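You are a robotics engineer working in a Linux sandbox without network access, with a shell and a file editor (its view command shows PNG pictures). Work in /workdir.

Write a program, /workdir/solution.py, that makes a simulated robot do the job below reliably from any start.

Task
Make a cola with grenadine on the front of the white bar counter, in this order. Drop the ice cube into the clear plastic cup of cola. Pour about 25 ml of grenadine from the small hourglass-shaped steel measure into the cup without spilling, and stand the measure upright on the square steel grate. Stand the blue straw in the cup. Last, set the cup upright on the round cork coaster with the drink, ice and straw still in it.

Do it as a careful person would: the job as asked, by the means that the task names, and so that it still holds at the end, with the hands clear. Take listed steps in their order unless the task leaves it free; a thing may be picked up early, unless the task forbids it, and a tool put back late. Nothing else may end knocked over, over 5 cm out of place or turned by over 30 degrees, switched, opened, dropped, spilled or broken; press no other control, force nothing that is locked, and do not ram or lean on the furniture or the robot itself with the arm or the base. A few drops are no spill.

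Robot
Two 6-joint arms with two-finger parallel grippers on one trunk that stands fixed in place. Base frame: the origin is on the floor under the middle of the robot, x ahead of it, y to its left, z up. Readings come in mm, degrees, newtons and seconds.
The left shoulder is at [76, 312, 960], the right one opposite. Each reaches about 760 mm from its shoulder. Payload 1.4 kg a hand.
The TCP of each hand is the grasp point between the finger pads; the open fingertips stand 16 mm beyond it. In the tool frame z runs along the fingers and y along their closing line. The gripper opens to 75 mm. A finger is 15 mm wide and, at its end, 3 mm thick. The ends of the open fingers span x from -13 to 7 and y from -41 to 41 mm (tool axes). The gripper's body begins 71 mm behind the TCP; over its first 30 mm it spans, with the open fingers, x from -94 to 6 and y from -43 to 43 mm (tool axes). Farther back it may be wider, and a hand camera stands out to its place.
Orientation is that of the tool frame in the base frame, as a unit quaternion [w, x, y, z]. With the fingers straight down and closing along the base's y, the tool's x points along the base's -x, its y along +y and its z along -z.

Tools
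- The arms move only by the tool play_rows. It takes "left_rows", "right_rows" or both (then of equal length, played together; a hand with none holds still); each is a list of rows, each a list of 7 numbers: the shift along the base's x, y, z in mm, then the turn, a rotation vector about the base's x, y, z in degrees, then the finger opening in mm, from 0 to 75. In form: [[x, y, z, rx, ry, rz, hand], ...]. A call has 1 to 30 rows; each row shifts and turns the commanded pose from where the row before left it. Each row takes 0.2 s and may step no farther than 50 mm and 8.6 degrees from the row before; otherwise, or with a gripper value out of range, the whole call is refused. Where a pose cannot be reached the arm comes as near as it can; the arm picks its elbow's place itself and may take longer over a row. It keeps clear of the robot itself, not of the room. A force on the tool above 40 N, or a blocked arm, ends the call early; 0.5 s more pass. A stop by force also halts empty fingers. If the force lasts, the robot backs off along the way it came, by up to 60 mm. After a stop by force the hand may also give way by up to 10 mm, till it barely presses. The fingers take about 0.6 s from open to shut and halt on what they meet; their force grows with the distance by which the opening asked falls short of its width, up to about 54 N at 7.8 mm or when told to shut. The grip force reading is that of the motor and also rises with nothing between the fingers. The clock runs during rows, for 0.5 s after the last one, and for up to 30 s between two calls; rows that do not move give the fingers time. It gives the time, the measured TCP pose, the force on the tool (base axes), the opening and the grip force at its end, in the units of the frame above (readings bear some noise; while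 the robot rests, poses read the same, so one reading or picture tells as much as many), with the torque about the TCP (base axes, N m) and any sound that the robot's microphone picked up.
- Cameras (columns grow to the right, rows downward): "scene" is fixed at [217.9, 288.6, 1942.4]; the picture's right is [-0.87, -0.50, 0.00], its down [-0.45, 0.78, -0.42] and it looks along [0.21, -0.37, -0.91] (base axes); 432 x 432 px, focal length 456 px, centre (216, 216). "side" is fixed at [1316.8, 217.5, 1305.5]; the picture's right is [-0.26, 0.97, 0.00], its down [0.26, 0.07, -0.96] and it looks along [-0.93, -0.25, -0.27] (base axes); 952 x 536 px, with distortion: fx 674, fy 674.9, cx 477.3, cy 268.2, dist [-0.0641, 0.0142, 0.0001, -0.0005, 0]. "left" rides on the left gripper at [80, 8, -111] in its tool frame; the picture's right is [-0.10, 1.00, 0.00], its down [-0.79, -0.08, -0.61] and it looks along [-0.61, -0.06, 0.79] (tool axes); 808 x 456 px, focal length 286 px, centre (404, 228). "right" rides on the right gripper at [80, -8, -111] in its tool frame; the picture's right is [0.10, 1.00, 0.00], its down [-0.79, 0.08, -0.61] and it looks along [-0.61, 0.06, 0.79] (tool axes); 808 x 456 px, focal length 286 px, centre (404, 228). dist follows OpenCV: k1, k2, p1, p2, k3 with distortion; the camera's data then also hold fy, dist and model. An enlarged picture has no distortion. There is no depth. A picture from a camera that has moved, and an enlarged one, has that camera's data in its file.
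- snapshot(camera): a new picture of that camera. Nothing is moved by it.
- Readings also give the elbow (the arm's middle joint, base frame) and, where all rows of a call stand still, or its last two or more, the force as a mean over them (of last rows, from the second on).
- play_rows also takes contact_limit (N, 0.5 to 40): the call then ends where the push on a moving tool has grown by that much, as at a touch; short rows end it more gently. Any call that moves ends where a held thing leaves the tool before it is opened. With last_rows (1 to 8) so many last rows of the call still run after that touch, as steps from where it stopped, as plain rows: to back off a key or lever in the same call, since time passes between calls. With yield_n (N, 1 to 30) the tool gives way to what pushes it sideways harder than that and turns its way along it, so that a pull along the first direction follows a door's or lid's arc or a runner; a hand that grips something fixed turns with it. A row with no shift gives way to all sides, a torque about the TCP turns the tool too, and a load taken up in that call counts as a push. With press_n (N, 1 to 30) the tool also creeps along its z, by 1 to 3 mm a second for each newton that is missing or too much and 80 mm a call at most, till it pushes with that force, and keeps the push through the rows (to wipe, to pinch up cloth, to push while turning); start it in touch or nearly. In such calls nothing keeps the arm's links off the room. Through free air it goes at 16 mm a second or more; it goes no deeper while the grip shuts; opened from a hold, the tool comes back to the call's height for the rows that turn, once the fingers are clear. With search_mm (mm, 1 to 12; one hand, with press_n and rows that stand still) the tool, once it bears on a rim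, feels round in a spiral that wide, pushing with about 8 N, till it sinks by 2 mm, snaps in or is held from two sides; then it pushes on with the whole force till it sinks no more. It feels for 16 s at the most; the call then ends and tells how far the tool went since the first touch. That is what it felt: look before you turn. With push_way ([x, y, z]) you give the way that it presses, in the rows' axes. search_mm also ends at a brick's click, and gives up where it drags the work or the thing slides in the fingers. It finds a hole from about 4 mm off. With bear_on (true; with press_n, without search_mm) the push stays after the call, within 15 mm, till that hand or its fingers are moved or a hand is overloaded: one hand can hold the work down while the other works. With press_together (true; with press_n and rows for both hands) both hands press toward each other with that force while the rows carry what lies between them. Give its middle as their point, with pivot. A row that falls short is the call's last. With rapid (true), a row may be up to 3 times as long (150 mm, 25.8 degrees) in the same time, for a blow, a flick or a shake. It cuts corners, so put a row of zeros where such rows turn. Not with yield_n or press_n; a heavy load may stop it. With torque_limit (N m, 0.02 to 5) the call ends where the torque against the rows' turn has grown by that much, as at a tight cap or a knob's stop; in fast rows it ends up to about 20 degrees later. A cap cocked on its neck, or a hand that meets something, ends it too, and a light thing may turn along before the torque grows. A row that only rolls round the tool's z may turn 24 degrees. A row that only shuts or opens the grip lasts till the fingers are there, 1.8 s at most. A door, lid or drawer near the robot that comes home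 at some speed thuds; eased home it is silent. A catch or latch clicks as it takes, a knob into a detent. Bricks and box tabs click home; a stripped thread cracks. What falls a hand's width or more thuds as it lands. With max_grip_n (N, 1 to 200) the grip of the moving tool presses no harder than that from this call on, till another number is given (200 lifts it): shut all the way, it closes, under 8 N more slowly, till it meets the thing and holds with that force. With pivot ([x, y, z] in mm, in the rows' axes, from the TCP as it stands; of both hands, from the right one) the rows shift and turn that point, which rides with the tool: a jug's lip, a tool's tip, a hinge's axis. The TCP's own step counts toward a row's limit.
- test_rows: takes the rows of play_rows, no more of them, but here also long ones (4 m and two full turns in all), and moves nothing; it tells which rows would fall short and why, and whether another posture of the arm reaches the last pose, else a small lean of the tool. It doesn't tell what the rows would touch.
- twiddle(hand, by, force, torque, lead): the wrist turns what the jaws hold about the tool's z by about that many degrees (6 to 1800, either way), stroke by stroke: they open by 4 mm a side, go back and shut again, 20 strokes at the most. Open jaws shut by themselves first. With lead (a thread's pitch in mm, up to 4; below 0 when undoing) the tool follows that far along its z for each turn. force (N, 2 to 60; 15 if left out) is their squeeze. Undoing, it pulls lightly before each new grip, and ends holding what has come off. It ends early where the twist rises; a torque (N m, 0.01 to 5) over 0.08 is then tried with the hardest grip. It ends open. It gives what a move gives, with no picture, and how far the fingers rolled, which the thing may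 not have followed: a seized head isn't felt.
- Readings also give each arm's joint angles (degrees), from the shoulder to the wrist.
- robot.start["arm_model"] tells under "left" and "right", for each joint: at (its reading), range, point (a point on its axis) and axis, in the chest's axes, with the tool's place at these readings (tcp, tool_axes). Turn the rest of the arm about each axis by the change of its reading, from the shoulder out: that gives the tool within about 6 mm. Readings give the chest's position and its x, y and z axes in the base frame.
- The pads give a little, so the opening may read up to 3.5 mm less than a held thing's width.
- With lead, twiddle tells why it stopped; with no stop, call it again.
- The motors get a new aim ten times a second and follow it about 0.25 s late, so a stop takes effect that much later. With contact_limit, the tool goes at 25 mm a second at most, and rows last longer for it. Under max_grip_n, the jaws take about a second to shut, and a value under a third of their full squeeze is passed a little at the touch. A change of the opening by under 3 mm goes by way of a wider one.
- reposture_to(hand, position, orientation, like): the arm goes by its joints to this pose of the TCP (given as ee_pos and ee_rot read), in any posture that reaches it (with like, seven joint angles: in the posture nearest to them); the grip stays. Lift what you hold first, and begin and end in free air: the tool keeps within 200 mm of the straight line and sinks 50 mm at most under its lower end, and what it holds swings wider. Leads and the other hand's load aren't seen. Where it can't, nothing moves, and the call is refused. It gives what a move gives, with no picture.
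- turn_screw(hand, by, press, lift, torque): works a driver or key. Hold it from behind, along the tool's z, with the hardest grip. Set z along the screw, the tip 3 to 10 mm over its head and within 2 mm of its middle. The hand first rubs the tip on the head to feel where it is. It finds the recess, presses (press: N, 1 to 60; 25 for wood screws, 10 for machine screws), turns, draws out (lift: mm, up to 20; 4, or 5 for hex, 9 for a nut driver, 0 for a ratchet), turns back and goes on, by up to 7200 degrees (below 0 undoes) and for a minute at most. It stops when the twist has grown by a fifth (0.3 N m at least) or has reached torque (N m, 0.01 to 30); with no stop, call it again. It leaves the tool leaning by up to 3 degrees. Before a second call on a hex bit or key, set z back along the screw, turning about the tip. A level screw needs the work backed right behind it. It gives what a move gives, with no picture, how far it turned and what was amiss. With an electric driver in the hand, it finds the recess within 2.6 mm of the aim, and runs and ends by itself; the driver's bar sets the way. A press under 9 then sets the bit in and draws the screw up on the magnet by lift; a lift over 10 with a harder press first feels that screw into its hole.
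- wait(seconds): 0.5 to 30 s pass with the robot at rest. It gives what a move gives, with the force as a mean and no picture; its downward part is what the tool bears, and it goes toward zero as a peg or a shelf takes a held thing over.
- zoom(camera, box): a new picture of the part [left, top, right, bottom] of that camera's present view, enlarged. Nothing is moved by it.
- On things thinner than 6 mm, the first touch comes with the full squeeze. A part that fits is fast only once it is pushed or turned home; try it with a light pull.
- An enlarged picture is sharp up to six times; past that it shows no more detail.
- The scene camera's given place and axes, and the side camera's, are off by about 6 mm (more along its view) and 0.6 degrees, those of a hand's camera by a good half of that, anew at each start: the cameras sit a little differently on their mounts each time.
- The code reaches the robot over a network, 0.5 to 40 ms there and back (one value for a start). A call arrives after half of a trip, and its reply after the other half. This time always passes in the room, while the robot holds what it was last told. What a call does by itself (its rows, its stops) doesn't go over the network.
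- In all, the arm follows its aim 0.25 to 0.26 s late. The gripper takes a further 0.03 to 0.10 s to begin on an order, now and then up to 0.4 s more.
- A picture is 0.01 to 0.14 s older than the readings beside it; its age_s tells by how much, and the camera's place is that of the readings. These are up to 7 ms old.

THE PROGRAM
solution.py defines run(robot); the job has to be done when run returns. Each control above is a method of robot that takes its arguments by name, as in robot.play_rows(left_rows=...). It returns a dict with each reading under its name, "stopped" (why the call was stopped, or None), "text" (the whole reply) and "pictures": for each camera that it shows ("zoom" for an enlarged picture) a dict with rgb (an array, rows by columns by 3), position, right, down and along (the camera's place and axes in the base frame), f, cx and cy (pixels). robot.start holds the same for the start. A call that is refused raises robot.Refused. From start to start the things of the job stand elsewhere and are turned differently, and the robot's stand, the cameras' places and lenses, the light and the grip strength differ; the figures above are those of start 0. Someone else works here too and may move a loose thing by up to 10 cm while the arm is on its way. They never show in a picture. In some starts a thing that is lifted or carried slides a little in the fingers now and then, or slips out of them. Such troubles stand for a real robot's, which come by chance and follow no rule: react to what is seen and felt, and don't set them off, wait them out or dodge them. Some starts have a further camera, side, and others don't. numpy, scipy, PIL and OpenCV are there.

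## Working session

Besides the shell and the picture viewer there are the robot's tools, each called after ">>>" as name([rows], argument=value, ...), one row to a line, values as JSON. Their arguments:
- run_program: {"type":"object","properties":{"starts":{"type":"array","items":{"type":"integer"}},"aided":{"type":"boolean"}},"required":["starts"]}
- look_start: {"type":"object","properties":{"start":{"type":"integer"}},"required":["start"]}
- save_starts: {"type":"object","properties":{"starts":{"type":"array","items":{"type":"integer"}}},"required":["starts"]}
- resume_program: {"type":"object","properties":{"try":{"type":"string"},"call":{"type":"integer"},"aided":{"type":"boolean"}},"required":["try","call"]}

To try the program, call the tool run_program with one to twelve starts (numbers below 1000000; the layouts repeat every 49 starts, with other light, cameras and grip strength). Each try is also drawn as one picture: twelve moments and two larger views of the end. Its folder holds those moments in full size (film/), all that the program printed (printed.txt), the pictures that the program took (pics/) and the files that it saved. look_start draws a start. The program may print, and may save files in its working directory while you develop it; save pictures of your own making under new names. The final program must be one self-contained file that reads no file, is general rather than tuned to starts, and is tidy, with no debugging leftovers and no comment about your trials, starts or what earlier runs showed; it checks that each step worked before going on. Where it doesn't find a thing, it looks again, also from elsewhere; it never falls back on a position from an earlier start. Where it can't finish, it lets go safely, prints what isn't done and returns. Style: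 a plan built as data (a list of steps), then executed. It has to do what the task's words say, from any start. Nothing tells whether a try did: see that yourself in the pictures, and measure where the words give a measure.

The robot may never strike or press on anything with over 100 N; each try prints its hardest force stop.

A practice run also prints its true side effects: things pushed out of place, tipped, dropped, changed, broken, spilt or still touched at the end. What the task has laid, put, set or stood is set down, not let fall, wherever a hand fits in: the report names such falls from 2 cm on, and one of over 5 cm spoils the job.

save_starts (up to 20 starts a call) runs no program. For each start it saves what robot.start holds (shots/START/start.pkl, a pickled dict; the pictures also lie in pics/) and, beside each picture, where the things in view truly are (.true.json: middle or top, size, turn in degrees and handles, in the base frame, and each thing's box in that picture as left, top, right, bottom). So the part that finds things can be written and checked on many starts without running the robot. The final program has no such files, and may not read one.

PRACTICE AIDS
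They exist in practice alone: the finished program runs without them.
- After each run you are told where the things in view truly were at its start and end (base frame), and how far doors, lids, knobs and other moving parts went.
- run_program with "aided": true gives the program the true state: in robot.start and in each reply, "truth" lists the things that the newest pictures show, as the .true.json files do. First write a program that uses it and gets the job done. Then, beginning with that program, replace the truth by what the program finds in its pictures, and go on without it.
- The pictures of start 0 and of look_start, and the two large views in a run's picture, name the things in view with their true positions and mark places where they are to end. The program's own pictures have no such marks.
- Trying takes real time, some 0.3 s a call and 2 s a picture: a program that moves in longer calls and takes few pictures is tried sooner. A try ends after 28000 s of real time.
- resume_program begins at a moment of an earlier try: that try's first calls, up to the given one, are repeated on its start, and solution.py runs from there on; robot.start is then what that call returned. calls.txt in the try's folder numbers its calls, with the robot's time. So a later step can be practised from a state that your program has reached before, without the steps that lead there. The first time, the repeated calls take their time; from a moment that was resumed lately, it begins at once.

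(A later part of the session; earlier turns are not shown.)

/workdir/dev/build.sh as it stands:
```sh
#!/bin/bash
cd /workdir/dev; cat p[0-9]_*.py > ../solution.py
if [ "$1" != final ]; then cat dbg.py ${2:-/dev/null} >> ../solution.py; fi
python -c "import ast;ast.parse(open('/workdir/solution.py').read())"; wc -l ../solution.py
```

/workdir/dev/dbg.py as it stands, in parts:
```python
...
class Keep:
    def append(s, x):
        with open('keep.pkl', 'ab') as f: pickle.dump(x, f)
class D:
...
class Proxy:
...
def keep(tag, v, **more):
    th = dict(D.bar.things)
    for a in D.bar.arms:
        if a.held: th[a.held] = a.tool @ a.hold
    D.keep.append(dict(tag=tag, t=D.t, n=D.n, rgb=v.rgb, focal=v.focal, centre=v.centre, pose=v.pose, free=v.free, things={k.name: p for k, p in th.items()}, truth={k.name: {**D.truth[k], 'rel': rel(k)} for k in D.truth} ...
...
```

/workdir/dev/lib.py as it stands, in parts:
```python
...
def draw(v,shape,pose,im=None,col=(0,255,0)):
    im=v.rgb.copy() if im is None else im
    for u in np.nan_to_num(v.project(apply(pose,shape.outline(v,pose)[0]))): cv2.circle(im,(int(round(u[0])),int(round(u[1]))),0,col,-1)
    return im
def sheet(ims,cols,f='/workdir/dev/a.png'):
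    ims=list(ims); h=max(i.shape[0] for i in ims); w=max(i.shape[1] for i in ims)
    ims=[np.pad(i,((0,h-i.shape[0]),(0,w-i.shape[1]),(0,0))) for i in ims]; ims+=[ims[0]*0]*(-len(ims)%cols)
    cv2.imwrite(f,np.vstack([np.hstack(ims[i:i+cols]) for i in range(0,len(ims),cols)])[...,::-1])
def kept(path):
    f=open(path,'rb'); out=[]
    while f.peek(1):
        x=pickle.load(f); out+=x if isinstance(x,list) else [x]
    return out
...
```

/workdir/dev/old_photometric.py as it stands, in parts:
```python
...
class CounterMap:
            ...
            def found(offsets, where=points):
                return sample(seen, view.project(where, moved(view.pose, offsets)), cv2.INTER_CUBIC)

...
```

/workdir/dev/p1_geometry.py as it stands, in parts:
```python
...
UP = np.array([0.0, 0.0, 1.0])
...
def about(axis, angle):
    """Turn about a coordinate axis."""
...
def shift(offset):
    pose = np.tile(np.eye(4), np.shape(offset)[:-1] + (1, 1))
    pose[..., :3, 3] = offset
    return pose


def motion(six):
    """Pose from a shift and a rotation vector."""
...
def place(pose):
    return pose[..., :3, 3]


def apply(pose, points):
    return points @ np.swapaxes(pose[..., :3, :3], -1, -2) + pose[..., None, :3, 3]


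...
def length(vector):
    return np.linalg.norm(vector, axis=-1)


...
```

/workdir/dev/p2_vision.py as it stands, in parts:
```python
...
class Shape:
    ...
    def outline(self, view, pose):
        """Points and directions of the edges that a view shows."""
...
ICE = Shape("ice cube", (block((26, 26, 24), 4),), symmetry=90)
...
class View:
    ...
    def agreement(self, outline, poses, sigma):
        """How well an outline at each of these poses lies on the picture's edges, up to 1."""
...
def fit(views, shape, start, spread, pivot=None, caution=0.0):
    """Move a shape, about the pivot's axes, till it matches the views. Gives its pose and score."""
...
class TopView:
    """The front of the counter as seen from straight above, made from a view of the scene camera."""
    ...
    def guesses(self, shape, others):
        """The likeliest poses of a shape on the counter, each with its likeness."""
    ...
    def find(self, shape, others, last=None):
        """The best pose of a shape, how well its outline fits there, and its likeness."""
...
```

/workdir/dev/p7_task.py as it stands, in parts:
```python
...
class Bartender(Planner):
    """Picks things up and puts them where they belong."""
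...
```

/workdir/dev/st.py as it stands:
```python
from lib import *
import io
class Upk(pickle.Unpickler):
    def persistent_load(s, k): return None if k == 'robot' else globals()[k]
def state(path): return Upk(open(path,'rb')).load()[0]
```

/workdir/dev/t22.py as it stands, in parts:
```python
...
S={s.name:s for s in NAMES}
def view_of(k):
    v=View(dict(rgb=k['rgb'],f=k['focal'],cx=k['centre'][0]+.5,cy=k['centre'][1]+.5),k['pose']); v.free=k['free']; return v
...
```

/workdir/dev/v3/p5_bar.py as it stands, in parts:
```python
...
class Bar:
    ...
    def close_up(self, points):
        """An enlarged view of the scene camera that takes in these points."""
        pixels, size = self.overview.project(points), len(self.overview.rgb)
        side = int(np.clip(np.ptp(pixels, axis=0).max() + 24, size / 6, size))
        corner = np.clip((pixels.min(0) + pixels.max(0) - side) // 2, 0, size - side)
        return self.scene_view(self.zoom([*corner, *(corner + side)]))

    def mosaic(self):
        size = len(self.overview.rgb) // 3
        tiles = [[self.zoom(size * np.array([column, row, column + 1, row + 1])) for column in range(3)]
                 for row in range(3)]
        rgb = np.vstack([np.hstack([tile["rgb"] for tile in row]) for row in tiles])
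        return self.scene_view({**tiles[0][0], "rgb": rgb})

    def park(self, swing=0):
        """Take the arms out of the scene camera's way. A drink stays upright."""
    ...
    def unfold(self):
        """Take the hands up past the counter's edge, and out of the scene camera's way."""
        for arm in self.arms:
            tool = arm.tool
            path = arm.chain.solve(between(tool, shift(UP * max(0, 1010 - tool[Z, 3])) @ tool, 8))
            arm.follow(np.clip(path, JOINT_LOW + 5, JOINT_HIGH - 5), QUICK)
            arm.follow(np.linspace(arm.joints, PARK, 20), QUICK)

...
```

View /workdir/dev/a.png

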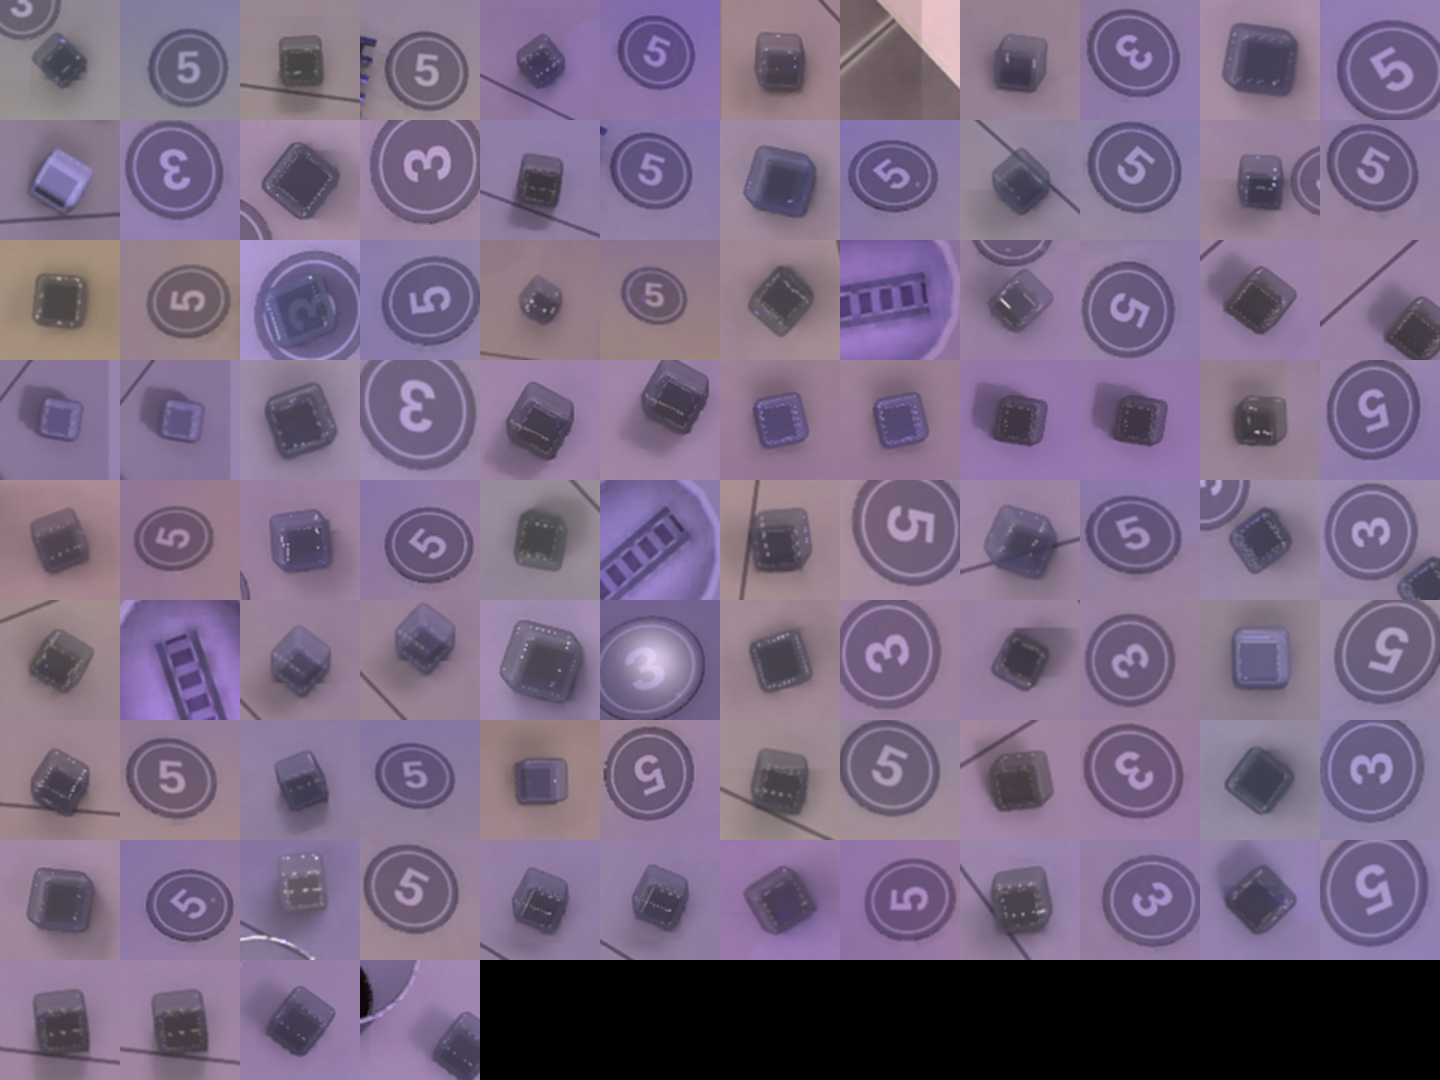

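```bash
cd /workdir/dev; cat > x4.py <<'E'
def run(robot):
    D.robot = Proxy(robot); b = Bartender(D.robot); b.unfold(); b.park()
    v = b.mosaic(); top = TopView(v); found = {}; sc = {}
    for s in b.SEARCH_ORDER[:-1]: found[s], sc[s.name], _ = top.find(s, found)
    b.things = found; keep('mosaic', v, scores=sc); out = []
    for pose, lk in top.guesses(ICE, found):
        turned = pose @ about(Z, np.arange(0, 90, 3))
        p, s = fit([v], ICE, turned[np.argmax([v.agreement(ICE.outline(v, one), one[None], 4) for one in turned])], (5, 5, 0, 0, 0, 15))
        c = b.close_up(apply(p, ICE.cloud)); p2, s2 = fit([c], ICE, p, (3, 3, 0, 0, 0, 10))
        true = length(place(p2)[:2] - D.truth[ICE]['centre'][:2]) < 25
        D.keep.append(dict(tag='cand', pose=p, score=s, lk=lk, pose2=p2, score2=s2, true=true)); out.append(f"{'*' if true else ' '}{s:.2f}/{lk:.2f}/{s2:.2f}")
    print(' '.join(out)); print({k.name[:5]: (round(float(sc[k.name]), 2), int(length(place(p)[:2] - D.truth[k]['centre'][:2]))) for k, p in found.items()})
E
./build.sh dev x4.py; grep -h "fit scene.*ice cube" ../runs/01[457]_*/log.txt | awk '{print $4}' | sort -n | tr '\n' ' '
```

```text
1777 ../solution.py
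0.00 0.00 0.00 0.00 0.00 0.00 0.01 0.01 0.01 0.01 0.01 0.01 0.01 0.02 0.04 0.05 0.05 0.06 0.07 0.07 0.08 0.08 0.08 0.11 0.12 0.13 0.13 0.13 0.15 0.15 0.16 0.17 0.18 0.40 0.52 0.53 0.53 0.53 0.53 0.53 0.53 0.54 0.54 0.54 0.54 0.54 0.54 0.54 0.54 0.54 0.55 0.56 0.59 0.62 0.71 0.71 0.73 0.73 0.74 0.74 0.74 0.75 0.75 0.76 0.77 0.77 0.77 0.77 0.78 0.78 0.78 0.78 0.79 0.79 0.79 0.80 0.80 0.81 0.81 0.81 0.82 0.82 0.82 0.82 0.82 0.82 0.82 0.82 0.82 0.82 0.83 0.83 0.83 0.83 0.83 0.83 0.84 0.84 0.84 0.84 0.84 0.85 0.85 0.85 0.85 0.85 0.85 0.85 0.85 0.85 0.85 0.85 0.85 0.85 0.85 0.85 0.85 0.85 0.85 0.85 0.85 0.85 0.86 0.86 0.86 0.86 0.86 0.86 0.86 0.86 0.86 0.86 0.87 0.87 0.87 0.87 0.88 0.88 0.88 0.88 0.88 0.88 0.88 0.88 0.89 0.89 0.89 0.89 0.89 0.89 0.89 0.90 0.90 0.90 0.90 0.90 0.90 0.90 0.91 0.91 0.91 0.91 0.91 0.91 0.91 0.92 
```

>>> run_program(starts=[300,301,302,303,304,305,306,307,308,309,310,311], aided=true)

```text
start 300: the program ran to its end; ended at 16 s after 19 calls; force stops 0; side effects: none; picture: runs/018_start300/film.png
truly, at the start (base frame, mm): ice cube middle [544.0, 238.0, 912.0], turned 142.0 degrees; clear plastic cup middle [463.0, 99.0, 941.0], turned -150.0 degrees; spirit measure middle [576.0, -64.0, 944.0], turned 108.0 degrees; drip tray grate middle [554.0, -295.0, 907.0], turned 103.0 degrees; paper straw middle [430.0, 270.0, 904.0], turned -90.0 degrees; cup lane top [463.0, 99.0, 904.0], turned -150.0 degrees; coaster middle [452.0, -140.0, 903.0], turned 2.0 degrees
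truly, at the end (base frame, mm): ice cube middle [544.0, 238.0, 912.0], turned 142.0 degrees; clear plastic cup middle [463.0, 99.0, 941.0], turned -150.0 degrees; spirit measure middle [576.0, -64.0, 944.0], turned 108.0 degrees; drip tray grate middle [554.0, -295.0, 907.0], turned 103.0 degrees; paper straw middle [430.0, 270.0, 904.0], turned -90.0 degrees; cup lane top [463.0, 99.0, 904.0], turned -150.0 degrees; coaster middle [452.0, -140.0, 903.0], turned 2.0 degrees
*0.79/1.31/0.86  0.59/0.92/0.58  0.50/0.85/0.45  0.56/0.78/0.50  0.51/0.78/0.60  0.19/0.73/0.12
{'coast': (0.91, 5), 'cup': (0.67, 4), 'measu': (0.78, 5), 'grate': (0.78, 8), 'straw': (0.96, 4)}

start 301: the program ran to its end; ended at 15 s after 19 calls; force stops 0; side effects: none; picture: runs/018_start301/film.png
truly, at the start (base frame, mm): ice cube middle [613.0, 181.0, 912.0], turned -135.0 degrees; clear plastic cup middle [590.0, -22.0, 941.0], turned -71.0 degrees; spirit measure middle [686.0, -172.0, 944.0], turned -163.0 degrees; drip tray grate middle [494.0, -305.0, 907.0], turned -85.0 degrees; paper straw middle [430.0, 270.0, 904.0], turned -90.0 degrees; cup lane top [590.0, -22.0, 904.0], turned -71.0 degrees; coaster middle [467.0, -119.0, 903.0], turned 92.0 degrees
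truly, at the end (base frame, mm): ice cube middle [613.0, 181.0, 912.0], turned -135.0 degrees; clear plastic cup middle [590.0, -22.0, 941.0], turned -71.0 degrees; spirit measure middle [686.0, -172.0, 944.0], turned -163.0 degrees; drip tray grate middle [494.0, -305.0, 907.0], turned -85.0 degrees; paper straw middle [430.0, 270.0, 904.0], turned -90.0 degrees; cup lane top [590.0, -22.0, 904.0], turned -71.0 degrees; coaster middle [467.0, -119.0, 903.0], turned 92.0 degrees
*0.86/1.41/0.89  0.59/0.87/0.50  0.59/0.85/0.56  0.45/0.74/0.41  0.32/0.70/0.28  0.41/0.69/0.39
{'coast': (0.89, 11), 'cup': (0.65, 10), 'measu': (0.87, 12), 'grate': (0.74, 14), 'straw': (0.95, 9)}

start 302: the program ran to its end; ended at 16 s after 19 calls; force stops 0; side effects: none; picture: runs/018_start302/film.png
truly, at the start (base frame, mm): ice cube middle [573.0, -48.0, 912.0], turned -80.0 degrees; clear plastic cup middle [562.0, -135.0, 941.0], turned -134.0 degrees; spirit measure middle [522.0, -245.0, 944.0], turned -79.0 degrees; drip tray grate middle [648.0, -382.0, 907.0], turned -8.0 degrees; paper straw middle [430.0, 220.0, 904.0], turned -90.0 degrees; cup lane top [562.0, -135.0, 904.0], turned -134.0 degrees; coaster middle [394.0, -223.0, 903.0], turned 58.0 degrees
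truly, at the end (base frame, mm): ice cube middle [573.0, -48.0, 912.0], turned -80.0 degrees; clear plastic cup middle [562.0, -135.0, 941.0], turned -134.0 degrees; spirit measure middle [522.0, -245.0, 944.0], turned -79.0 degrees; drip tray grate middle [648.0, -382.0, 907.0], turned -8.0 degrees; paper straw middle [430.0, 220.0, 904.0], turned -90.0 degrees; cup lane top [562.0, -135.0, 904.0], turned -134.0 degrees; coaster middle [394.0, -223.0, 903.0], turned 58.0 degrees
*0.83/1.44/0.89  0.51/0.86/0.45  0.56/0.79/0.48  0.38/0.76/0.22  0.47/0.75/0.55  0.32/0.74/0.21
{'coast': (0.78, 6), 'cup': (0.65, 6), 'measu': (0.87, 6), 'grate': (0.69, 8), 'straw': (0.93, 8)}

start 303: the program ran to its end; ended at 15 s after 19 calls; force stops 0; side effects: none; picture: runs/018_start303/film.png
truly, at the start (base frame, mm): ice cube middle [490.0, 199.0, 912.0], turned -54.0 degrees; clear plastic cup middle [576.0, 37.0, 941.0], turned -19.0 degrees; spirit measure middle [670.0, -194.0, 944.0], turned 64.0 degrees; drip tray grate middle [597.0, -312.0, 907.0], turned 0.0 degrees; paper straw middle [430.0, 270.0, 904.0], turned -90.0 degrees; cup lane top [576.0, 37.0, 904.0], turned -19.0 degrees; coaster middle [475.0, -173.0, 903.0], turned -82.0 degrees
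truly, at the end (base frame, mm): ice cube middle [490.0, 199.0, 912.0], turned -54.0 degrees; clear plastic cup middle [576.0, 37.0, 941.0], turned -19.0 degrees; spirit measure middle [670.0, -194.0, 944.0], turned 64.0 degrees; drip tray grate middle [597.0, -312.0, 907.0], turned 0.0 degrees; paper straw middle [430.0, 270.0, 904.0], turned -90.0 degrees; cup lane top [576.0, 37.0, 904.0], turned -19.0 degrees; coaster middle [475.0, -173.0, 903.0], turned -82.0 degrees
*0.83/1.57/0.88  0.53/0.84/0.48  0.55/0.80/0.47  0.34/0.77/0.20  0.18/0.74/0.18  0.57/0.71/0.54
{'coast': (0.82, 9), 'cup': (0.58, 9), 'measu': (0.79, 7), 'grate': (0.67, 7), 'straw': (0.92, 12)}

start 304: the program ran to its end; ended at 16 s after 19 calls; force stops 0; side effects: none; picture: runs/018_start304/film.png
truly, at the start (base frame, mm): ice cube middle [545.0, 26.0, 912.0], turned 86.0 degrees; clear plastic cup middle [452.0, -41.0, 941.0], turned -90.0 degrees; spirit measure middle [657.0, -221.0, 944.0], turned -122.0 degrees; drip tray grate middle [483.0, -476.0, 907.0], turned 157.0 degrees; paper straw middle [430.0, 220.0, 904.0], turned -90.0 degrees; cup lane top [452.0, -41.0, 904.0], turned -90.0 degrees; coaster middle [498.0, -266.0, 903.0], turned 60.0 degrees
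truly, at the end (base frame, mm): ice cube middle [545.0, 26.0, 912.0], turned 86.0 degrees; clear plastic cup middle [452.0, -41.0, 941.0], turned -90.0 degrees; spirit measure middle [657.0, -221.0, 944.0], turned -122.0 degrees; drip tray grate middle [483.0, -476.0, 907.0], turned 157.0 degrees; paper straw middle [430.0, 220.0, 904.0], turned -90.0 degrees; cup lane top [452.0, -41.0, 904.0], turned -90.0 degrees; coaster middle [498.0, -266.0, 903.0], turned 60.0 degrees
*0.72/1.43/0.79  0.56/0.85/0.54  0.50/0.83/0.40  0.12/0.73/0.06  0.44/0.68/0.44 *0.71/0.52/0.79
{'coast': (0.87, 17), 'cup': (0.55, 12), 'measu': (0.81, 18), 'grate': (0.7, 21), 'straw': (0.94, 13)}

start 305: the program ran to its end; ended at 17 s after 19 calls; force stops 0; side effects: none; picture: runs/018_start305/film.png
truly, at the start (base frame, mm): ice cube middle [626.0, 142.0, 912.0], turned -152.0 degrees; clear plastic cup middle [639.0, -73.0, 941.0], turned 22.0 degrees; spirit measure middle [663.0, -345.0, 944.0], turned 15.0 degrees; drip tray grate middle [415.0, -455.0, 907.0], turned -11.0 degrees; paper straw middle [430.0, 170.0, 904.0], turned -90.0 degrees; cup lane top [639.0, -73.0, 904.0], turned 22.0 degrees; coaster middle [382.0, -229.0, 903.0], turned 169.0 degrees
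truly, at the end (base frame, mm): ice cube middle [626.0, 142.0, 912.0], turned -152.0 degrees; clear plastic cup middle [639.0, -73.0, 941.0], turned 22.0 degrees; spirit measure middle [663.0, -345.0, 944.0], turned 15.0 degrees; drip tray grate middle [415.0, -455.0, 907.0], turned -11.0 degrees; paper straw middle [430.0, 170.0, 904.0], turned -90.0 degrees; cup lane top [639.0, -73.0, 904.0], turned 22.0 degrees; coaster middle [382.0, -229.0, 903.0], turned 169.0 degrees
*0.84/1.56/0.88  0.29/1.04/0.22  0.57/0.86/0.58  0.55/0.85/0.53  0.46/0.74/0.43  0.27/0.73/0.25
{'coast': (0.84, 22), 'cup': (0.75, 23), 'measu': (0.75, 25), 'grate': (0.55, 23), 'straw': (0.93, 19)}

start 306: the program ran to its end; ended at 16 s after 19 calls; force stops 0; side effects: none; picture: runs/018_start306/film.png
truly, at the start (base frame, mm): ice cube middle [424.0, 152.0, 912.0], turned -92.0 degrees; clear plastic cup middle [472.0, 60.0, 941.0], turned -5.0 degrees; spirit measure middle [564.0, -135.0, 944.0], turned -142.0 degrees; drip tray grate middle [567.0, -415.0, 907.0], turned 116.0 degrees; paper straw middle [430.0, 270.0, 904.0], turned -90.0 degrees; cup lane top [472.0, 60.0, 904.0], turned -5.0 degrees; coaster middle [444.0, -172.0, 903.0], turned -23.0 degrees
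truly, at the end (base frame, mm): ice cube middle [424.0, 152.0, 912.0], turned -92.0 degrees; clear plastic cup middle [472.0, 60.0, 941.0], turned -5.0 degrees; spirit measure middle [564.0, -135.0, 944.0], turned -142.0 degrees; drip tray grate middle [567.0, -415.0, 907.0], turned 116.0 degrees; paper straw middle [430.0, 270.0, 904.0], turned -90.0 degrees; cup lane top [472.0, 60.0, 904.0], turned -5.0 degrees; coaster middle [444.0, -172.0, 903.0], turned -23.0 degrees
*0.75/1.71/0.86  0.55/0.90/0.52  0.56/0.81/0.55  0.53/0.75/0.51 *0.75/0.68/0.86  0.25/0.65/0.25
{'coast': (0.85, 8), 'cup': (0.62, 8), 'measu': (0.77, 7), 'grate': (0.71, 7), 'straw': (0.94, 10)}

start 307: the program ran to its end; ended at 16 s after 19 calls; force stops 0; side effects: none; picture: runs/018_start307/film.png
truly, at the start (base frame, mm): ice cube middle [659.0, 107.0, 913.0], turned -80.0 degrees; clear plastic cup middle [557.0, -67.0, 941.0], turned -21.0 degrees; spirit measure middle [652.0, -285.0, 944.0], turned -153.0 degrees; drip tray grate middle [508.0, -414.0, 907.0], turned 28.0 degrees; paper straw middle [430.0, 170.0, 904.0], turned -90.0 degrees; cup lane top [557.0, -67.0, 904.0], turned -21.0 degrees; coaster middle [416.0, -171.0, 903.0], turned -135.0 degrees
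truly, at the end (base frame, mm): ice cube middle [659.0, 107.0, 913.0], turned -80.0 degrees; clear plastic cup middle [557.0, -67.0, 941.0], turned -21.0 degrees; spirit measure middle [652.0, -285.0, 944.0], turned -153.0 degrees; drip tray grate middle [508.0, -414.0, 907.0], turned 28.0 degrees; paper straw middle [430.0, 170.0, 904.0], turned -90.0 degrees; cup lane top [557.0, -67.0, 904.0], turned -21.0 degrees; coaster middle [416.0, -171.0, 903.0], turned -135.0 degrees
*0.69/1.12/0.59  0.54/0.97/0.50  0.56/0.77/0.52  0.47/0.75/0.51  0.32/0.75/0.19  0.53/0.73/0.44
{'coast': (0.86, 2), 'cup': (0.62, 3), 'measu': (0.87, 3), 'grate': (0.65, 4), 'straw': (0.97, 0)}

start 308: the program ran to its end; ended at 16 s after 19 calls; force stops 0; side effects: none; picture: runs/018_start308/film.png
truly, at the start (base frame, mm): ice cube middle [594.0, 192.0, 912.0], turned -80.0 degrees; clear plastic cup middle [578.0, 69.0, 941.0], turned 55.0 degrees; spirit measure middle [581.0, -78.0, 944.0], turned 138.0 degrees; drip tray grate middle [639.0, -343.0, 907.0], turned 63.0 degrees; paper straw middle [430.0, 270.0, 904.0], turned -90.0 degrees; cup lane top [578.0, 69.0, 904.0], turned 55.0 degrees; coaster middle [448.0, -77.0, 903.0], turned -44.0 degrees
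truly, at the end (base frame, mm): ice cube middle [594.0, 192.0, 912.0], turned -80.0 degrees; clear plastic cup middle [578.0, 69.0, 941.0], turned 55.0 degrees; spirit measure middle [581.0, -78.0, 944.0], turned 138.0 degrees; drip tray grate middle [639.0, -343.0, 907.0], turned 63.0 degrees; paper straw middle [430.0, 270.0, 904.0], turned -90.0 degrees; cup lane top [578.0, 69.0, 904.0], turned 55.0 degrees; coaster middle [448.0, -77.0, 903.0], turned -44.0 degrees
*0.83/1.37/0.89  0.26/0.88/0.15  0.59/0.88/0.52  0.53/0.83/0.51  0.54/0.75/0.52  0.58/0.74/0.56
{'coast': (0.84, 17), 'cup': (0.66, 16), 'measu': (0.81, 17), 'grate': (0.66, 18), 'straw': (0.96, 17)}

start 309: the program ran to its end; ended at 15 s after 19 calls; force stops 0; side effects: none; picture: runs/018_start309/film.png
truly, at the start (base frame, mm): ice cube middle [605.0, 79.0, 912.0], turned 152.0 degrees; clear plastic cup middle [488.0, -14.0, 941.0], turned -94.0 degrees; spirit measure middle [577.0, -29.0, 944.0], turned 118.0 degrees; drip tray grate middle [527.0, -422.0, 907.0], turned 121.0 degrees; paper straw middle [430.0, 270.0, 904.0], turned -90.0 degrees; cup lane top [488.0, -14.0, 904.0], turned -94.0 degrees; coaster middle [583.0, -142.0, 903.0], turned -63.0 degrees
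truly, at the end (base frame, mm): ice cube middle [605.0, 79.0, 912.0], turned 152.0 degrees; clear plastic cup middle [488.0, -14.0, 941.0], turned -94.0 degrees; spirit measure middle [577.0, -29.0, 944.0], turned 118.0 degrees; drip tray grate middle [527.0, -422.0, 907.0], turned 121.0 degrees; paper straw middle [430.0, 270.0, 904.0], turned -90.0 degrees; cup lane top [488.0, -14.0, 904.0], turned -94.0 degrees; coaster middle [583.0, -142.0, 903.0], turned -63.0 degrees
*0.71/1.11/0.76  0.49/0.87/0.50  0.52/0.82/0.43 *0.65/0.82/0.77  0.53/0.66/0.44  0.42/0.64/0.38
{'coast': (0.78, 8), 'cup': (0.71, 9), 'measu': (0.77, 7), 'grate': (0.56, 9), 'straw': (0.94, 12)}

start 310: the program ran to its end; ended at 16 s after 19 calls; force stops 0; side effects: none; picture: runs/018_start310/film.png
truly, at the start (base frame, mm): ice cube middle [695.0, 161.0, 912.0], turned 125.0 degrees; clear plastic cup middle [592.0, 124.0, 941.0], turned -76.0 degrees; spirit measure middle [714.0, -299.0, 944.0], turned -88.0 degrees; drip tray grate middle [544.0, -396.0, 907.0], turned -167.0 degrees; paper straw middle [530.0, 270.0, 904.0], turned -90.0 degrees; cup lane top [592.0, 124.0, 904.0], turned -76.0 degrees; coaster middle [550.0, -121.0, 903.0], turned 153.0 degrees
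truly, at the end (base frame, mm): ice cube middle [695.0, 161.0, 912.0], turned 125.0 degrees; clear plastic cup middle [592.0, 124.0, 941.0], turned -76.0 degrees; spirit measure middle [714.0, -299.0, 944.0], turned -88.0 degrees; drip tray grate middle [544.0, -396.0, 907.0], turned -167.0 degrees; paper straw middle [530.0, 270.0, 904.0], turned -90.0 degrees; cup lane top [592.0, 124.0, 904.0], turned -76.0 degrees; coaster middle [550.0, -121.0, 903.0], turned 153.0 degrees
*0.80/1.41/0.88  0.56/0.86/0.48  0.54/0.84/0.46  0.53/0.77/0.51  0.24/0.69/0.27  0.37/0.64/0.43
{'coast': (0.85, 5), 'cup': (0.57, 6), 'measu': (0.79, 4), 'grate': (0.68, 4), 'straw': (0.95, 8)}

start 311: the program ran to its end; ended at 15 s after 19 calls; force stops 0; side effects: none; picture: runs/018_start311/film.png
truly, at the start (base frame, mm): ice cube middle [399.0, 151.0, 912.0], turned 28.0 degrees; clear plastic cup middle [575.0, 52.0, 941.0], turned -97.0 degrees; spirit measure middle [657.0, -239.0, 944.0], turned -52.0 degrees; drip tray grate middle [530.0, -424.0, 907.0], turned 0.0 degrees; paper straw middle [430.0, 270.0, 904.0], turned -90.0 degrees; cup lane top [575.0, 52.0, 904.0], turned -97.0 degrees; coaster middle [486.0, -118.0, 903.0], turned 57.0 degrees
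truly, at the end (base frame, mm): ice cube middle [399.0, 151.0, 912.0], turned 28.0 degrees; clear plastic cup middle [575.0, 52.0, 941.0], turned -97.0 degrees; spirit measure middle [657.0, -239.0, 944.0], turned -52.0 degrees; drip tray grate middle [530.0, -424.0, 907.0], turned 0.0 degrees; paper straw middle [430.0, 270.0, 904.0], turned -90.0 degrees; cup lane top [575.0, 52.0, 904.0], turned -97.0 degrees; coaster middle [486.0, -118.0, 903.0], turned 57.0 degrees
*0.73/1.34/0.84  0.57/0.90/0.52  0.52/0.83/0.51  0.54/0.80/0.49  0.51/0.77/0.49  0.16/0.67/0.15
{'coast': (0.84, 11), 'cup': (0.69, 10), 'measu': (0.79, 13), 'grate': (0.73, 14), 'straw': (0.95, 9)}
```

```bash
cd /workdir/dev; cat > t42.py <<'E'
from st import *
import os
out=[]
for d in sorted(glob.glob('../runs/01[57]_*')):
    try: K=kept(d+'/keep.pkl')
    except Exception as e: print(d,e); continue
    nominal=None; last=None
    for i,k in enumerate(K):
        if k['tag']=='hand':
            if k['held'] in ('measure','cup','straw'):
                if last!=(k['held'],k['side']): nominal=np.linalg.inv(k['tool'])@k['things'][k['held']]
                sc=K[i+1] if i+1<len(K) and K[i+1]['tag']=='scene' else None
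                out.append(dict(k,run=d[8:],nominal=nominal,scene=sc))
            last=(k['held'],k['side'])
pickle.dump(out,open('held.pkl','wb')); print(len(out))
E
python t42.py; cat t22.py | head -20
```

```text
../runs/015_start244 [Errno 2] No such file or directory: '../runs/015_start244/keep.pkl'
101
from lib import *
S={s.name:s for s in NAMES}
def view_of(k):
    v=View(dict(rgb=k['rgb'],f=k['focal'],cx=k['centre'][0]+.5,cy=k['centre'][1]+.5),k['pose']); v.free=k['free']; return v
if __name__=='__main__':
  ims=[]; K=pickle.load(open(sys.argv[1],'rb'))
  for i,k in enumerate(K):
    if k['tag']=='hand' and k['held']:
        v=view_of(k); s=S[k['held']]; im=draw(v,s,k['things'][s.name]); im=(im*(0.6+0.4*v.free[...,None])).astype(np.uint8)
        cv2.putText(im,f"{i} t{k['t']:.0f}",(5,20),0,.6,(255,255,0),1); ims.append(im[:,100:700]); print(i,k['t'],k['held'],v.rgb.shape)
  sheet(ims,3)
```

```bash
cd /workdir/dev; cat > t43.py <<'E'
from t22 import *
H=pickle.load(open('held.pkl','rb'))
name=sys.argv[1]; slack=eval(sys.argv[2]); caution=float(sys.argv[3]); perts=eval(sys.argv[4]) if len(sys.argv)>4 else []
s=S[name]; E=[]; bad=0; n=0; ims=[]
def tilt(p): return np.degrees(np.arccos(min(1,p[2,2])))
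for k in H:
    if k['held']!=name: continue
    v=view_of(k); start=k['tool']@k['nominal']; t=k['truth'][name]
    def go(st):
        piv=st@shift(place(np.linalg.inv(k['nominal']))+10*UP)
        return fit([v],s,st,slack,pivot=piv,caution=caution)
    p,sc=go(start); c=apply(p,UP[None]*s.height/2)[0]; e=c-t['rel']; e0=apply(start,UP[None]*s.height/2)[0]-t['rel']
    line=f"{k['run']} {k['t']:.0f} sc {sc:.2f} err {e} (nominal {e0}) tilt {tilt(p):.0f}/{t['tilt']} nom {tilt(start):.0f}"
    E.append((length(e),length(e0),abs(tilt(p)-t['tilt']),abs(tilt(start)-t['tilt']),sc))
    for q in perts:
        piv=p@shift(place(np.linalg.inv(k['nominal']))+10*UP)
        p2,s2=go(piv@np.linalg.inv(motion(q))@np.linalg.inv(piv)@p); dd=np.degrees(np.arccos(min(1,p2[:3,2]@p[:3,2]))); df=length(place(p2)-place(p)); n+=1; bad+=df>7
        line+=f" | {df:.0f}mm {dd:.0f}° {s2-sc:+.2f}"
    if length(e)>6 or abs(tilt(p)-t['tilt'])>3 or perts: print(line,flush=True); ims.append(draw(v,s,p)[:330,250:620])
E=np.array(E); print(len(E),'rms',np.sqrt((E**2).mean(0)),'max',E.max(0),'min sc',E[:,4].min(),'bad',bad,n)
if ims: sheet(ims[:20],5)
E
python t43.py measure "(3,1,3,7,7,0)" 0.015 & python t43.py cup "(3,3,4,3,3,0)" 0.015 > o1.txt; wait; cat o1.txt
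```

```text
015_start226 213 sc 0.43 err [ 6.06 -4.68 -0.16] (nominal [ 7.39  3.22 -5.91]) tilt 11/11 nom 1
017_start284 250 sc 0.52 err [6.29 1.12 0.03] (nominal [5.81 1.39 2.01]) tilt 0/2 nom 1
017_start284 257 sc 0.51 err [5.8  1.74 0.78] (nominal [5.16 2.11 2.72]) tilt 1/2 nom 2
56 rms [3.33 3.35 0.91 2.13 0.54] max [ 7.66  9.99  2.49 10.54  0.65] min sc 0.4341004523109841 bad 0 0
015_start226 305 sc 0.67 err [ 6.23 -4.59 -1.38] (nominal [-4.23 -9.83  1.93]) tilt 2/2 nom 8
015_start227 344 sc 0.65 err [ 8.67 -0.52 -2.15] (nominal [2.31 3.84 0.9 ]) tilt 4/1 nom 1
015_start227 349 sc 0.67 err [ 6.64 -4.71 -0.27] (nominal [2.25 1.4  2.58]) tilt 1/3 nom 2
017_start269 382 sc 0.74 err [ 6.67 -3.29  0.78] (nominal [ 3.1  -5.59  0.77]) tilt 2/3 nom 1
017_start284 388 sc 0.67 err [5.69 5.23 0.57] (nominal [ 0.52  4.41 -0.01]) tilt 2/3 nom 0
017_start284 394 sc 0.57 err [ 8.39  1.88 -1.08] (nominal [ 2.58  2.82 -1.32]) tilt 1/1 nom 2
017_start291 353 sc 0.58 err [5.92 3.67 2.8 ] (nominal [5.84 5.94 0.44]) tilt 1/2 nom 1
30 rms [4.81 5.05 1.03 2.17 0.67] max [ 8.94 10.87  3.15  6.42  0.78] min sc 0.5270129029991438 bad 0 0
```

```bash
cd /workdir/dev; python t43.py measure "(3,1,3,7,7,0)" 0.015 "[(0,0,0,13,0,0),(0,0,0,-13,0,0),(0,0,0,0,14,0),(0,0,0,0,-14,0),(6,0,5,0,0,0)]" > o2.txt & python t43.py cup "(3,3,4,3,3,0)" 0.015 "[(0,0,0,8,0,0),(0,0,0,-8,0,0),(0,0,0,0,10,0),(0,0,0,0,-10,0),(8,0,-6,0,0,0)]" > o1.txt; wait; sed -E 's/err.*nom [0-9]+//' o2.txt o1.txt
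```

```text
015_start207 176 sc 0.50  | 1mm 1° +0.01 | 1mm 0° -0.01 | 2mm 2° +0.02 | 0mm 0° +0.00 | 3mm 4° +0.02
015_start207 182 sc 0.51  | 1mm 1° +0.00 | 1mm 1° +0.02 | 1mm 1° +0.02 | 0mm 0° +0.00 | 5mm 6° +0.01
015_start207 226 sc 0.52  | 1mm 2° -0.00 | 2mm 3° +0.01 | 3mm 4° +0.01 | 16mm 12° -0.11 | 3mm 5° +0.01
015_start212 201 sc 0.54  | 0mm 1° +0.00 | 1mm 1° +0.00 | 2mm 2° -0.00 | 0mm 1° +0.00 | 1mm 2° -0.00
015_start212 250 sc 0.56  | 0mm 0° +0.00 | 0mm 0° +0.01 | 1mm 2° +0.00 | 2mm 3° -0.02 | 2mm 2° +0.00
015_start212 258 sc 0.57  | 1mm 1° +0.01 | 0mm 0° +0.01 | 1mm 2° +0.00 | 0mm 0° +0.01 | 2mm 3° +0.00
015_start212 342 sc 0.59  | 0mm 0° +0.00 | 0mm 0° +0.00 | 1mm 1° -0.00 | 0mm 1° -0.00 | 1mm 2° -0.00
015_start212 352 sc 0.57  | 1mm 1° -0.01 | 1mm 1° +0.00 | 2mm 3° -0.02 | 0mm 0° +0.00 | 1mm 3° -0.01
015_start226 165 sc 0.56  | 0mm 0° +0.00 | 0mm 0° +0.00 | 0mm 0° +0.01 | 1mm 1° +0.00 | 0mm 1° +0.00
015_start226 170 sc 0.65  | 0mm 0° +0.00 | 0mm 1° +0.00 | 1mm 2° +0.00 | 0mm 0° -0.00 | 1mm 2° +0.00
015_start226 213 sc 0.43  | 1mm 1° +0.01 | 1mm 1° +0.01 | 1mm 2° +0.01 | 2mm 3° -0.02 | 1mm 3° +0.01
015_start227 140 sc 0.53  | 0mm 1° -0.00 | 0mm 0° +0.00 | 0mm 0° +0.00 | 1mm 1° +0.00 | 1mm 1° -0.00
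015_start227 183 sc 0.53  | 0mm 0° -0.00 | 0mm 0° +0.00 | 0mm 0° +0.01 | 8mm 7° -0.09 | 2mm 3° -0.01
015_start227 190 sc 0.55  | 1mm 1° +0.00 | 0mm 0° +0.00 | 4mm 5° -0.01 | 1mm 1° +0.00 | 4mm 5° +0.01
015_start227 256 sc 0.57  | 0mm 0° +0.00 | 0mm 0° +0.00 | 1mm 1° -0.00 | 4mm 6° -0.09 | 0mm 0° +0.00
015_start230 208 sc 0.50  | 1mm 1° +0.00 | 1mm 2° +0.01 | 0mm 1° +0.00 | 1mm 2° +0.01 | 0mm 0° -0.00
015_start230 213 sc 0.56  | 0mm 0° +0.00 | 0mm 0° +0.00 | 1mm 3° +0.00 | 1mm 2° -0.00 | 1mm 3° -0.00
015_start230 266 sc 0.57  | 1mm 1° +0.00 | 0mm 0° +0.00 | 1mm 2° +0.00 | 0mm 0° -0.02 | 2mm 2° -0.00
015_start234 192 sc 0.48  | 1mm 1° -0.01 | 1mm 1° -0.00 | 1mm 1° -0.02 | 0mm 1° +0.00 | 1mm 2° -0.01
015_start234 198 sc 0.51  | 0mm 0° -0.00 | 0mm 1° -0.00 | 1mm 1° -0.01 | 0mm 1° -0.00 | 1mm 2° -0.00
015_start234 256 sc 0.51  | 0mm 0° +0.00 | 0mm 0° -0.00 | 0mm 0° -0.00 | 0mm 0° +0.00 | 1mm 2° -0.01
015_start237 135 sc 0.57  | 0mm 1° +0.00 | 0mm 1° +0.00 | 1mm 1° +0.00 | 0mm 1° +0.00 | 1mm 2° +0.00
015_start237 142 sc 0.50  | 0mm 0° -0.00 | 1mm 1° +0.00 | 0mm 1° -0.00 | 1mm 2° +0.00 | 1mm 2° -0.01
015_start237 233 sc 0.56  | 0mm 0° +0.00 | 1mm 1° +0.00 | 2mm 2° -0.00 | 0mm 0° +0.00 | 1mm 2° -0.00
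015_start237 239 sc 0.49  | 1mm 1° +0.01 | 0mm 1° -0.00 | 0mm 0° +0.00 | 2mm 2° +0.00 | 0mm 0° -0.00
017_start247 138 sc 0.56  | 0mm 1° +0.00 | 0mm 0° +0.00 | 1mm 1° -0.00 | 0mm 1° +0.00 | 1mm 2° -0.01
017_start247 145 sc 0.58  | 0mm 1° +0.00 | 0mm 0° +0.00 | 0mm 0° +0.00 | 1mm 1° +0.00 | 0mm 0° +0.00
017_start247 183 sc 0.50  | 0mm 0° +0.00 | 0mm 0° +0.00 | 1mm 2° -0.01 | 0mm 0° +0.00 | 1mm 3° -0.01
017_start250 141 sc 0.50  | 1mm 2° +0.01 | 1mm 2° +0.01 | 1mm 2° +0.01 | 0mm 0° +0.02 | 0mm 1° +0.00
017_start250 150 sc 0.60  | 0mm 1° +0.02 | 0mm 1° +0.02 | 1mm 1° +0.02 | 0mm 1° +0.02 | 1mm 1° +0.02
017_start250 186 sc 0.46  | 2mm 3° +0.02 | 2mm 3° +0.02 | 2mm 4° +0.02 | 1mm 1° +0.01 | 2mm 5° +0.02
017_start254 138 sc 0.50  | 0mm 0° -0.00 | 1mm 0° -0.01 | 1mm 1° -0.01 | 1mm 2° -0.01 | 0mm 1° -0.00
017_start254 144 sc 0.47  | 1mm 1° +0.03 | 1mm 1° +0.03 | 1mm 1° -0.01 | 1mm 2° +0.02 | 1mm 1° +0.03
017_start254 197 sc 0.51  | 0mm 0° +0.00 | 1mm 1° -0.00 | 1mm 1° -0.00 | 0mm 0° +0.00 | 1mm 2° -0.01
017_start269 189 sc 0.60  | 0mm 1° +0.00 | 0mm 0° +0.00 | 1mm 1° -0.00 | 0mm 1° +0.00 | 1mm 1° -0.00
017_start269 196 sc 0.58  | 1mm 1° -0.00 | 0mm 0° -0.00 | 2mm 3° +0.01 | 0mm 1° +0.00 | 2mm 4° +0.00
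017_start269 279 sc 0.64  | 0mm 0° +0.00 | 0mm 0° -0.00 | 0mm 0° -0.00 | 1mm 1° -0.01 | 1mm 2° -0.00
017_start269 289 sc 0.55  | 1mm 1° +0.01 | 2mm 1° +0.01 | 2mm 2° +0.01 | 0mm 0° +0.01 | 3mm 4° +0.00
017_start278 222 sc 0.55  | 0mm 0° +0.00 | 0mm 0° +0.00 | 1mm 1° +0.00 | 1mm 1° -0.00 | 1mm 2° -0.01
017_start278 229 sc 0.53  | 0mm 1° +0.00 | 0mm 1° +0.00 | 0mm 1° +0.00 | 0mm 0° +0.00 | 1mm 2° -0.00
017_start278 301 sc 0.55  | 1mm 1° +0.00 | 1mm 1° +0.00 | 0mm 0° -0.01 | 11mm 9° -0.13 | 0mm 1° +0.00
017_start278 309 sc 0.50  | 1mm 1° +0.00 | 2mm 3° +0.01 | 4mm 5° +0.02 | 0mm 0° -0.00 | 4mm 6° +0.02
017_start278 376 sc 0.59  | 0mm 0° +0.00 | 0mm 0° +0.00 | 0mm 0° +0.00 | 5mm 5° -0.08 | 0mm 0° -0.00
017_start278 383 sc 0.48  | 2mm 2° -0.01 | 1mm 0° -0.00 | 3mm 4° -0.01 | 6mm 6° -0.08 | 4mm 5° -0.00
017_start283 212 sc 0.48  | 0mm 0° +0.00 | 1mm 1° +0.00 | 1mm 1° -0.01 | 0mm 1° +0.00 | 2mm 3° -0.01
017_start283 217 sc 0.46  | 0mm 1° +0.00 | 0mm 1° -0.00 | 0mm 0° +0.00 | 1mm 1° +0.00 | 2mm 2° -0.01
017_start283 263 sc 0.51  | 0mm 0° -0.00 | 0mm 0° -0.00 | 1mm 3° -0.02 | 0mm 0° +0.00 | 1mm 2° -0.00
017_start284 250 sc 0.52  | 0mm 0° +0.01 | 0mm 1° +0.00 | 1mm 1° +0.00 | 0mm 0° +0.00 | 4mm 6° +0.00
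017_start284 257 sc 0.51  | 0mm 0° +0.00 | 1mm 1° -0.00 | 2mm 3° -0.00 | 0mm 0° +0.01 | 2mm 2° -0.01
017_start284 303 sc 0.60  | 0mm 1° +0.00 | 0mm 1° +0.00 | 0mm 0° -0.00 | 0mm 0° +0.00 | 0mm 0° -0.00
017_start291 214 sc 0.61  | 0mm 1° +0.01 | 1mm 2° -0.01 | 1mm 2° -0.01 | 1mm 2° +0.00 | 1mm 2° -0.01
017_start291 221 sc 0.53  | 2mm 2° -0.01 | 4mm 5° +0.05 | 4mm 5° +0.04 | 12mm 7° -0.07 | 5mm 6° +0.04
017_start291 263 sc 0.50  | 0mm 1° -0.01 | 1mm 1° +0.00 | 1mm 2° -0.00 | 2mm 3° -0.02 | 1mm 2° -0.00
017_start293 172 sc 0.56  | 0mm 1° +0.01 | 3mm 3° -0.00 | 3mm 3° -0.01 | 1mm 1° +0.00 | 5mm 6° -0.00
017_start293 180 sc 0.56  | 1mm 1° +0.01 | 1mm 2° +0.03 | 2mm 2° +0.02 | 2mm 2° -0.01 | 6mm 7° +0.02
017_start293 219 sc 0.55  | 6mm 5° +0.02 | 0mm 0° +0.00 | 6mm 5° +0.02 | 0mm 1° -0.03 | 6mm 7° +0.02
56 rms [3.31 3.35 0.91 2.13 0.54] max [ 7.37  9.99  2.44 10.54  0.65] min sc 0.4336920541968786 bad 4 280
015_start207 325 sc 0.69  | 0mm 0° +0.00 | 0mm 0° +0.01 | 0mm 0° +0.00 | 0mm 0° +0.01 | 0mm 0° +0.01
015_start207 332 sc 0.57  | 0mm 0° +0.00 | 1mm 0° -0.01 | 0mm 0° +0.00 | 1mm 1° +0.00 | 0mm 0° +0.00
015_start212 429 sc 0.61  | 3mm 4° +0.06 | 4mm 5° +0.06 | 1mm 1° -0.04 | 3mm 4° +0.06 | 0mm 0° -0.00
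015_start212 435 sc 0.61  | 2mm 3° +0.02 | 1mm 1° +0.01 | 1mm 2° -0.03 | 3mm 3° +0.03 | 1mm 1° +0.01
015_start226 301 sc 0.70  | 0mm 0° +0.00 | 0mm 0° +0.00 | 0mm 0° +0.00 | 0mm 0° +0.00 | 0mm 0° +0.00
015_start226 305 sc 0.67  | 0mm 0° +0.00 | 0mm 1° -0.01 | 0mm 0° -0.01 | 0mm 0° +0.00 | 0mm 0° -0.00
015_start227 344 sc 0.64  | 1mm 1° -0.01 | 1mm 1° -0.01 | 1mm 1° -0.01 | 1mm 1° -0.01 | 0mm 0° -0.00
015_start227 349 sc 0.66  | 1mm 0° +0.01 | 0mm 0° +0.00 | 0mm 0° +0.01 | 0mm 0° +0.00 | 0mm 0° +0.00
015_start230 356 sc 0.74  | 1mm 0° -0.01 | 0mm 1° -0.00 | 0mm 0° -0.00 | 0mm 0° -0.00 | 0mm 0° -0.00
015_start230 362 sc 0.71  | 0mm 0° +0.00 | 0mm 0° +0.00 | 0mm 0° +0.00 | 0mm 0° +0.00 | 0mm 0° +0.00
015_start234 353 sc 0.66  | 1mm 2° +0.00 | 0mm 0° +0.00 | 0mm 0° +0.00 | 0mm 0° +0.00 | 0mm 0° -0.00
015_start234 358 sc 0.58  | 0mm 0° -0.00 | 0mm 0° -0.00 | 0mm 0° +0.00 | 0mm 0° +0.00 | 0mm 0° -0.00
015_start237 345 sc 0.57  | 1mm 1° -0.00 | 0mm 0° +0.00 | 0mm 0° +0.00 | 0mm 0° +0.00 | 0mm 0° +0.00
015_start237 350 sc 0.59  | 0mm 0° +0.00 | 0mm 0° +0.00 | 0mm 0° -0.00 | 0mm 0° -0.00 | 0mm 0° +0.00
017_start247 264 sc 0.67  | 0mm 0° +0.00 | 0mm 0° +0.00 | 0mm 0° +0.00 | 0mm 0° +0.00 | 0mm 0° -0.00
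017_start247 269 sc 0.70  | 0mm 0° +0.00 | 0mm 0° +0.00 | 0mm 0° +0.00 | 0mm 0° +0.00 | 0mm 0° +0.00
017_start250 264 sc 0.78  | 0mm 0° +0.00 | 0mm 0° -0.00 | 0mm 0° +0.00 | 0mm 0° +0.00 | 0mm 0° -0.00
017_start250 269 sc 0.73  | 0mm 0° -0.00 | 0mm 0° +0.00 | 0mm 0° +0.00 | 0mm 0° +0.00 | 0mm 0° +0.00
017_start254 282 sc 0.62  | 0mm 0° -0.00 | 0mm 0° -0.00 | 0mm 0° +0.00 | 0mm 0° +0.00 | 0mm 0° -0.00
017_start254 288 sc 0.71  | 0mm 0° -0.00 | 0mm 0° -0.00 | 0mm 0° -0.00 | 0mm 0° -0.00 | 0mm 0° -0.00
017_start269 382 sc 0.74  | 0mm 0° +0.00 | 0mm 0° -0.01 | 0mm 0° +0.00 | 0mm 0° -0.02 | 0mm 0° -0.00
017_start269 387 sc 0.78  | 0mm 0° +0.02 | 0mm 0° +0.00 | 0mm 0° +0.01 | 0mm 0° +0.00 | 0mm 0° +0.02
017_start278 466 sc 0.74  | 0mm 0° -0.00 | 0mm 0° +0.00 | 0mm 0° +0.00 | 0mm 0° +0.00 | 0mm 0° +0.00
017_start278 473 sc 0.69  | 0mm 0° +0.00 | 0mm 0° +0.00 | 0mm 0° +0.00 | 0mm 0° +0.00 | 0mm 0° -0.00
017_start284 388 sc 0.67  | 0mm 0° -0.00 | 1mm 1° -0.02 | 0mm 0° +0.00 | 0mm 0° +0.00 | 0mm 0° +0.00
017_start284 394 sc 0.57  | 0mm 0° +0.00 | 0mm 0° +0.00 | 0mm 0° +0.00 | 7mm 9° -0.01 | 0mm 0° -0.00
017_start291 353 sc 0.58  | 9mm 10° +0.10 | 1mm 2° -0.01 | 0mm 0° +0.01 | 9mm 10° +0.08 | 1mm 1° +0.00
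017_start291 358 sc 0.52  | 8mm 10° +0.05 | 1mm 1° +0.01 | 2mm 2° +0.01 | 10mm 10° +0.12 | 1mm 1° +0.01
017_start293 306 sc 0.71  | 0mm 0° -0.01 | 0mm 0° -0.00 | 0mm 0° +0.00 | 7mm 9° -0.05 | 0mm 0° +0.00
017_start293 311 sc 0.66  | 0mm 0° +0.00 | 0mm 0° +0.00 | 0mm 0° +0.00 | 1mm 1° -0.01 | 0mm 0° +0.00
30 rms [4.9  5.05 1.   2.17 0.67] max [ 8.72 10.87  2.99  6.42  0.78] min sc 0.5183361698004206 bad 6 150
```

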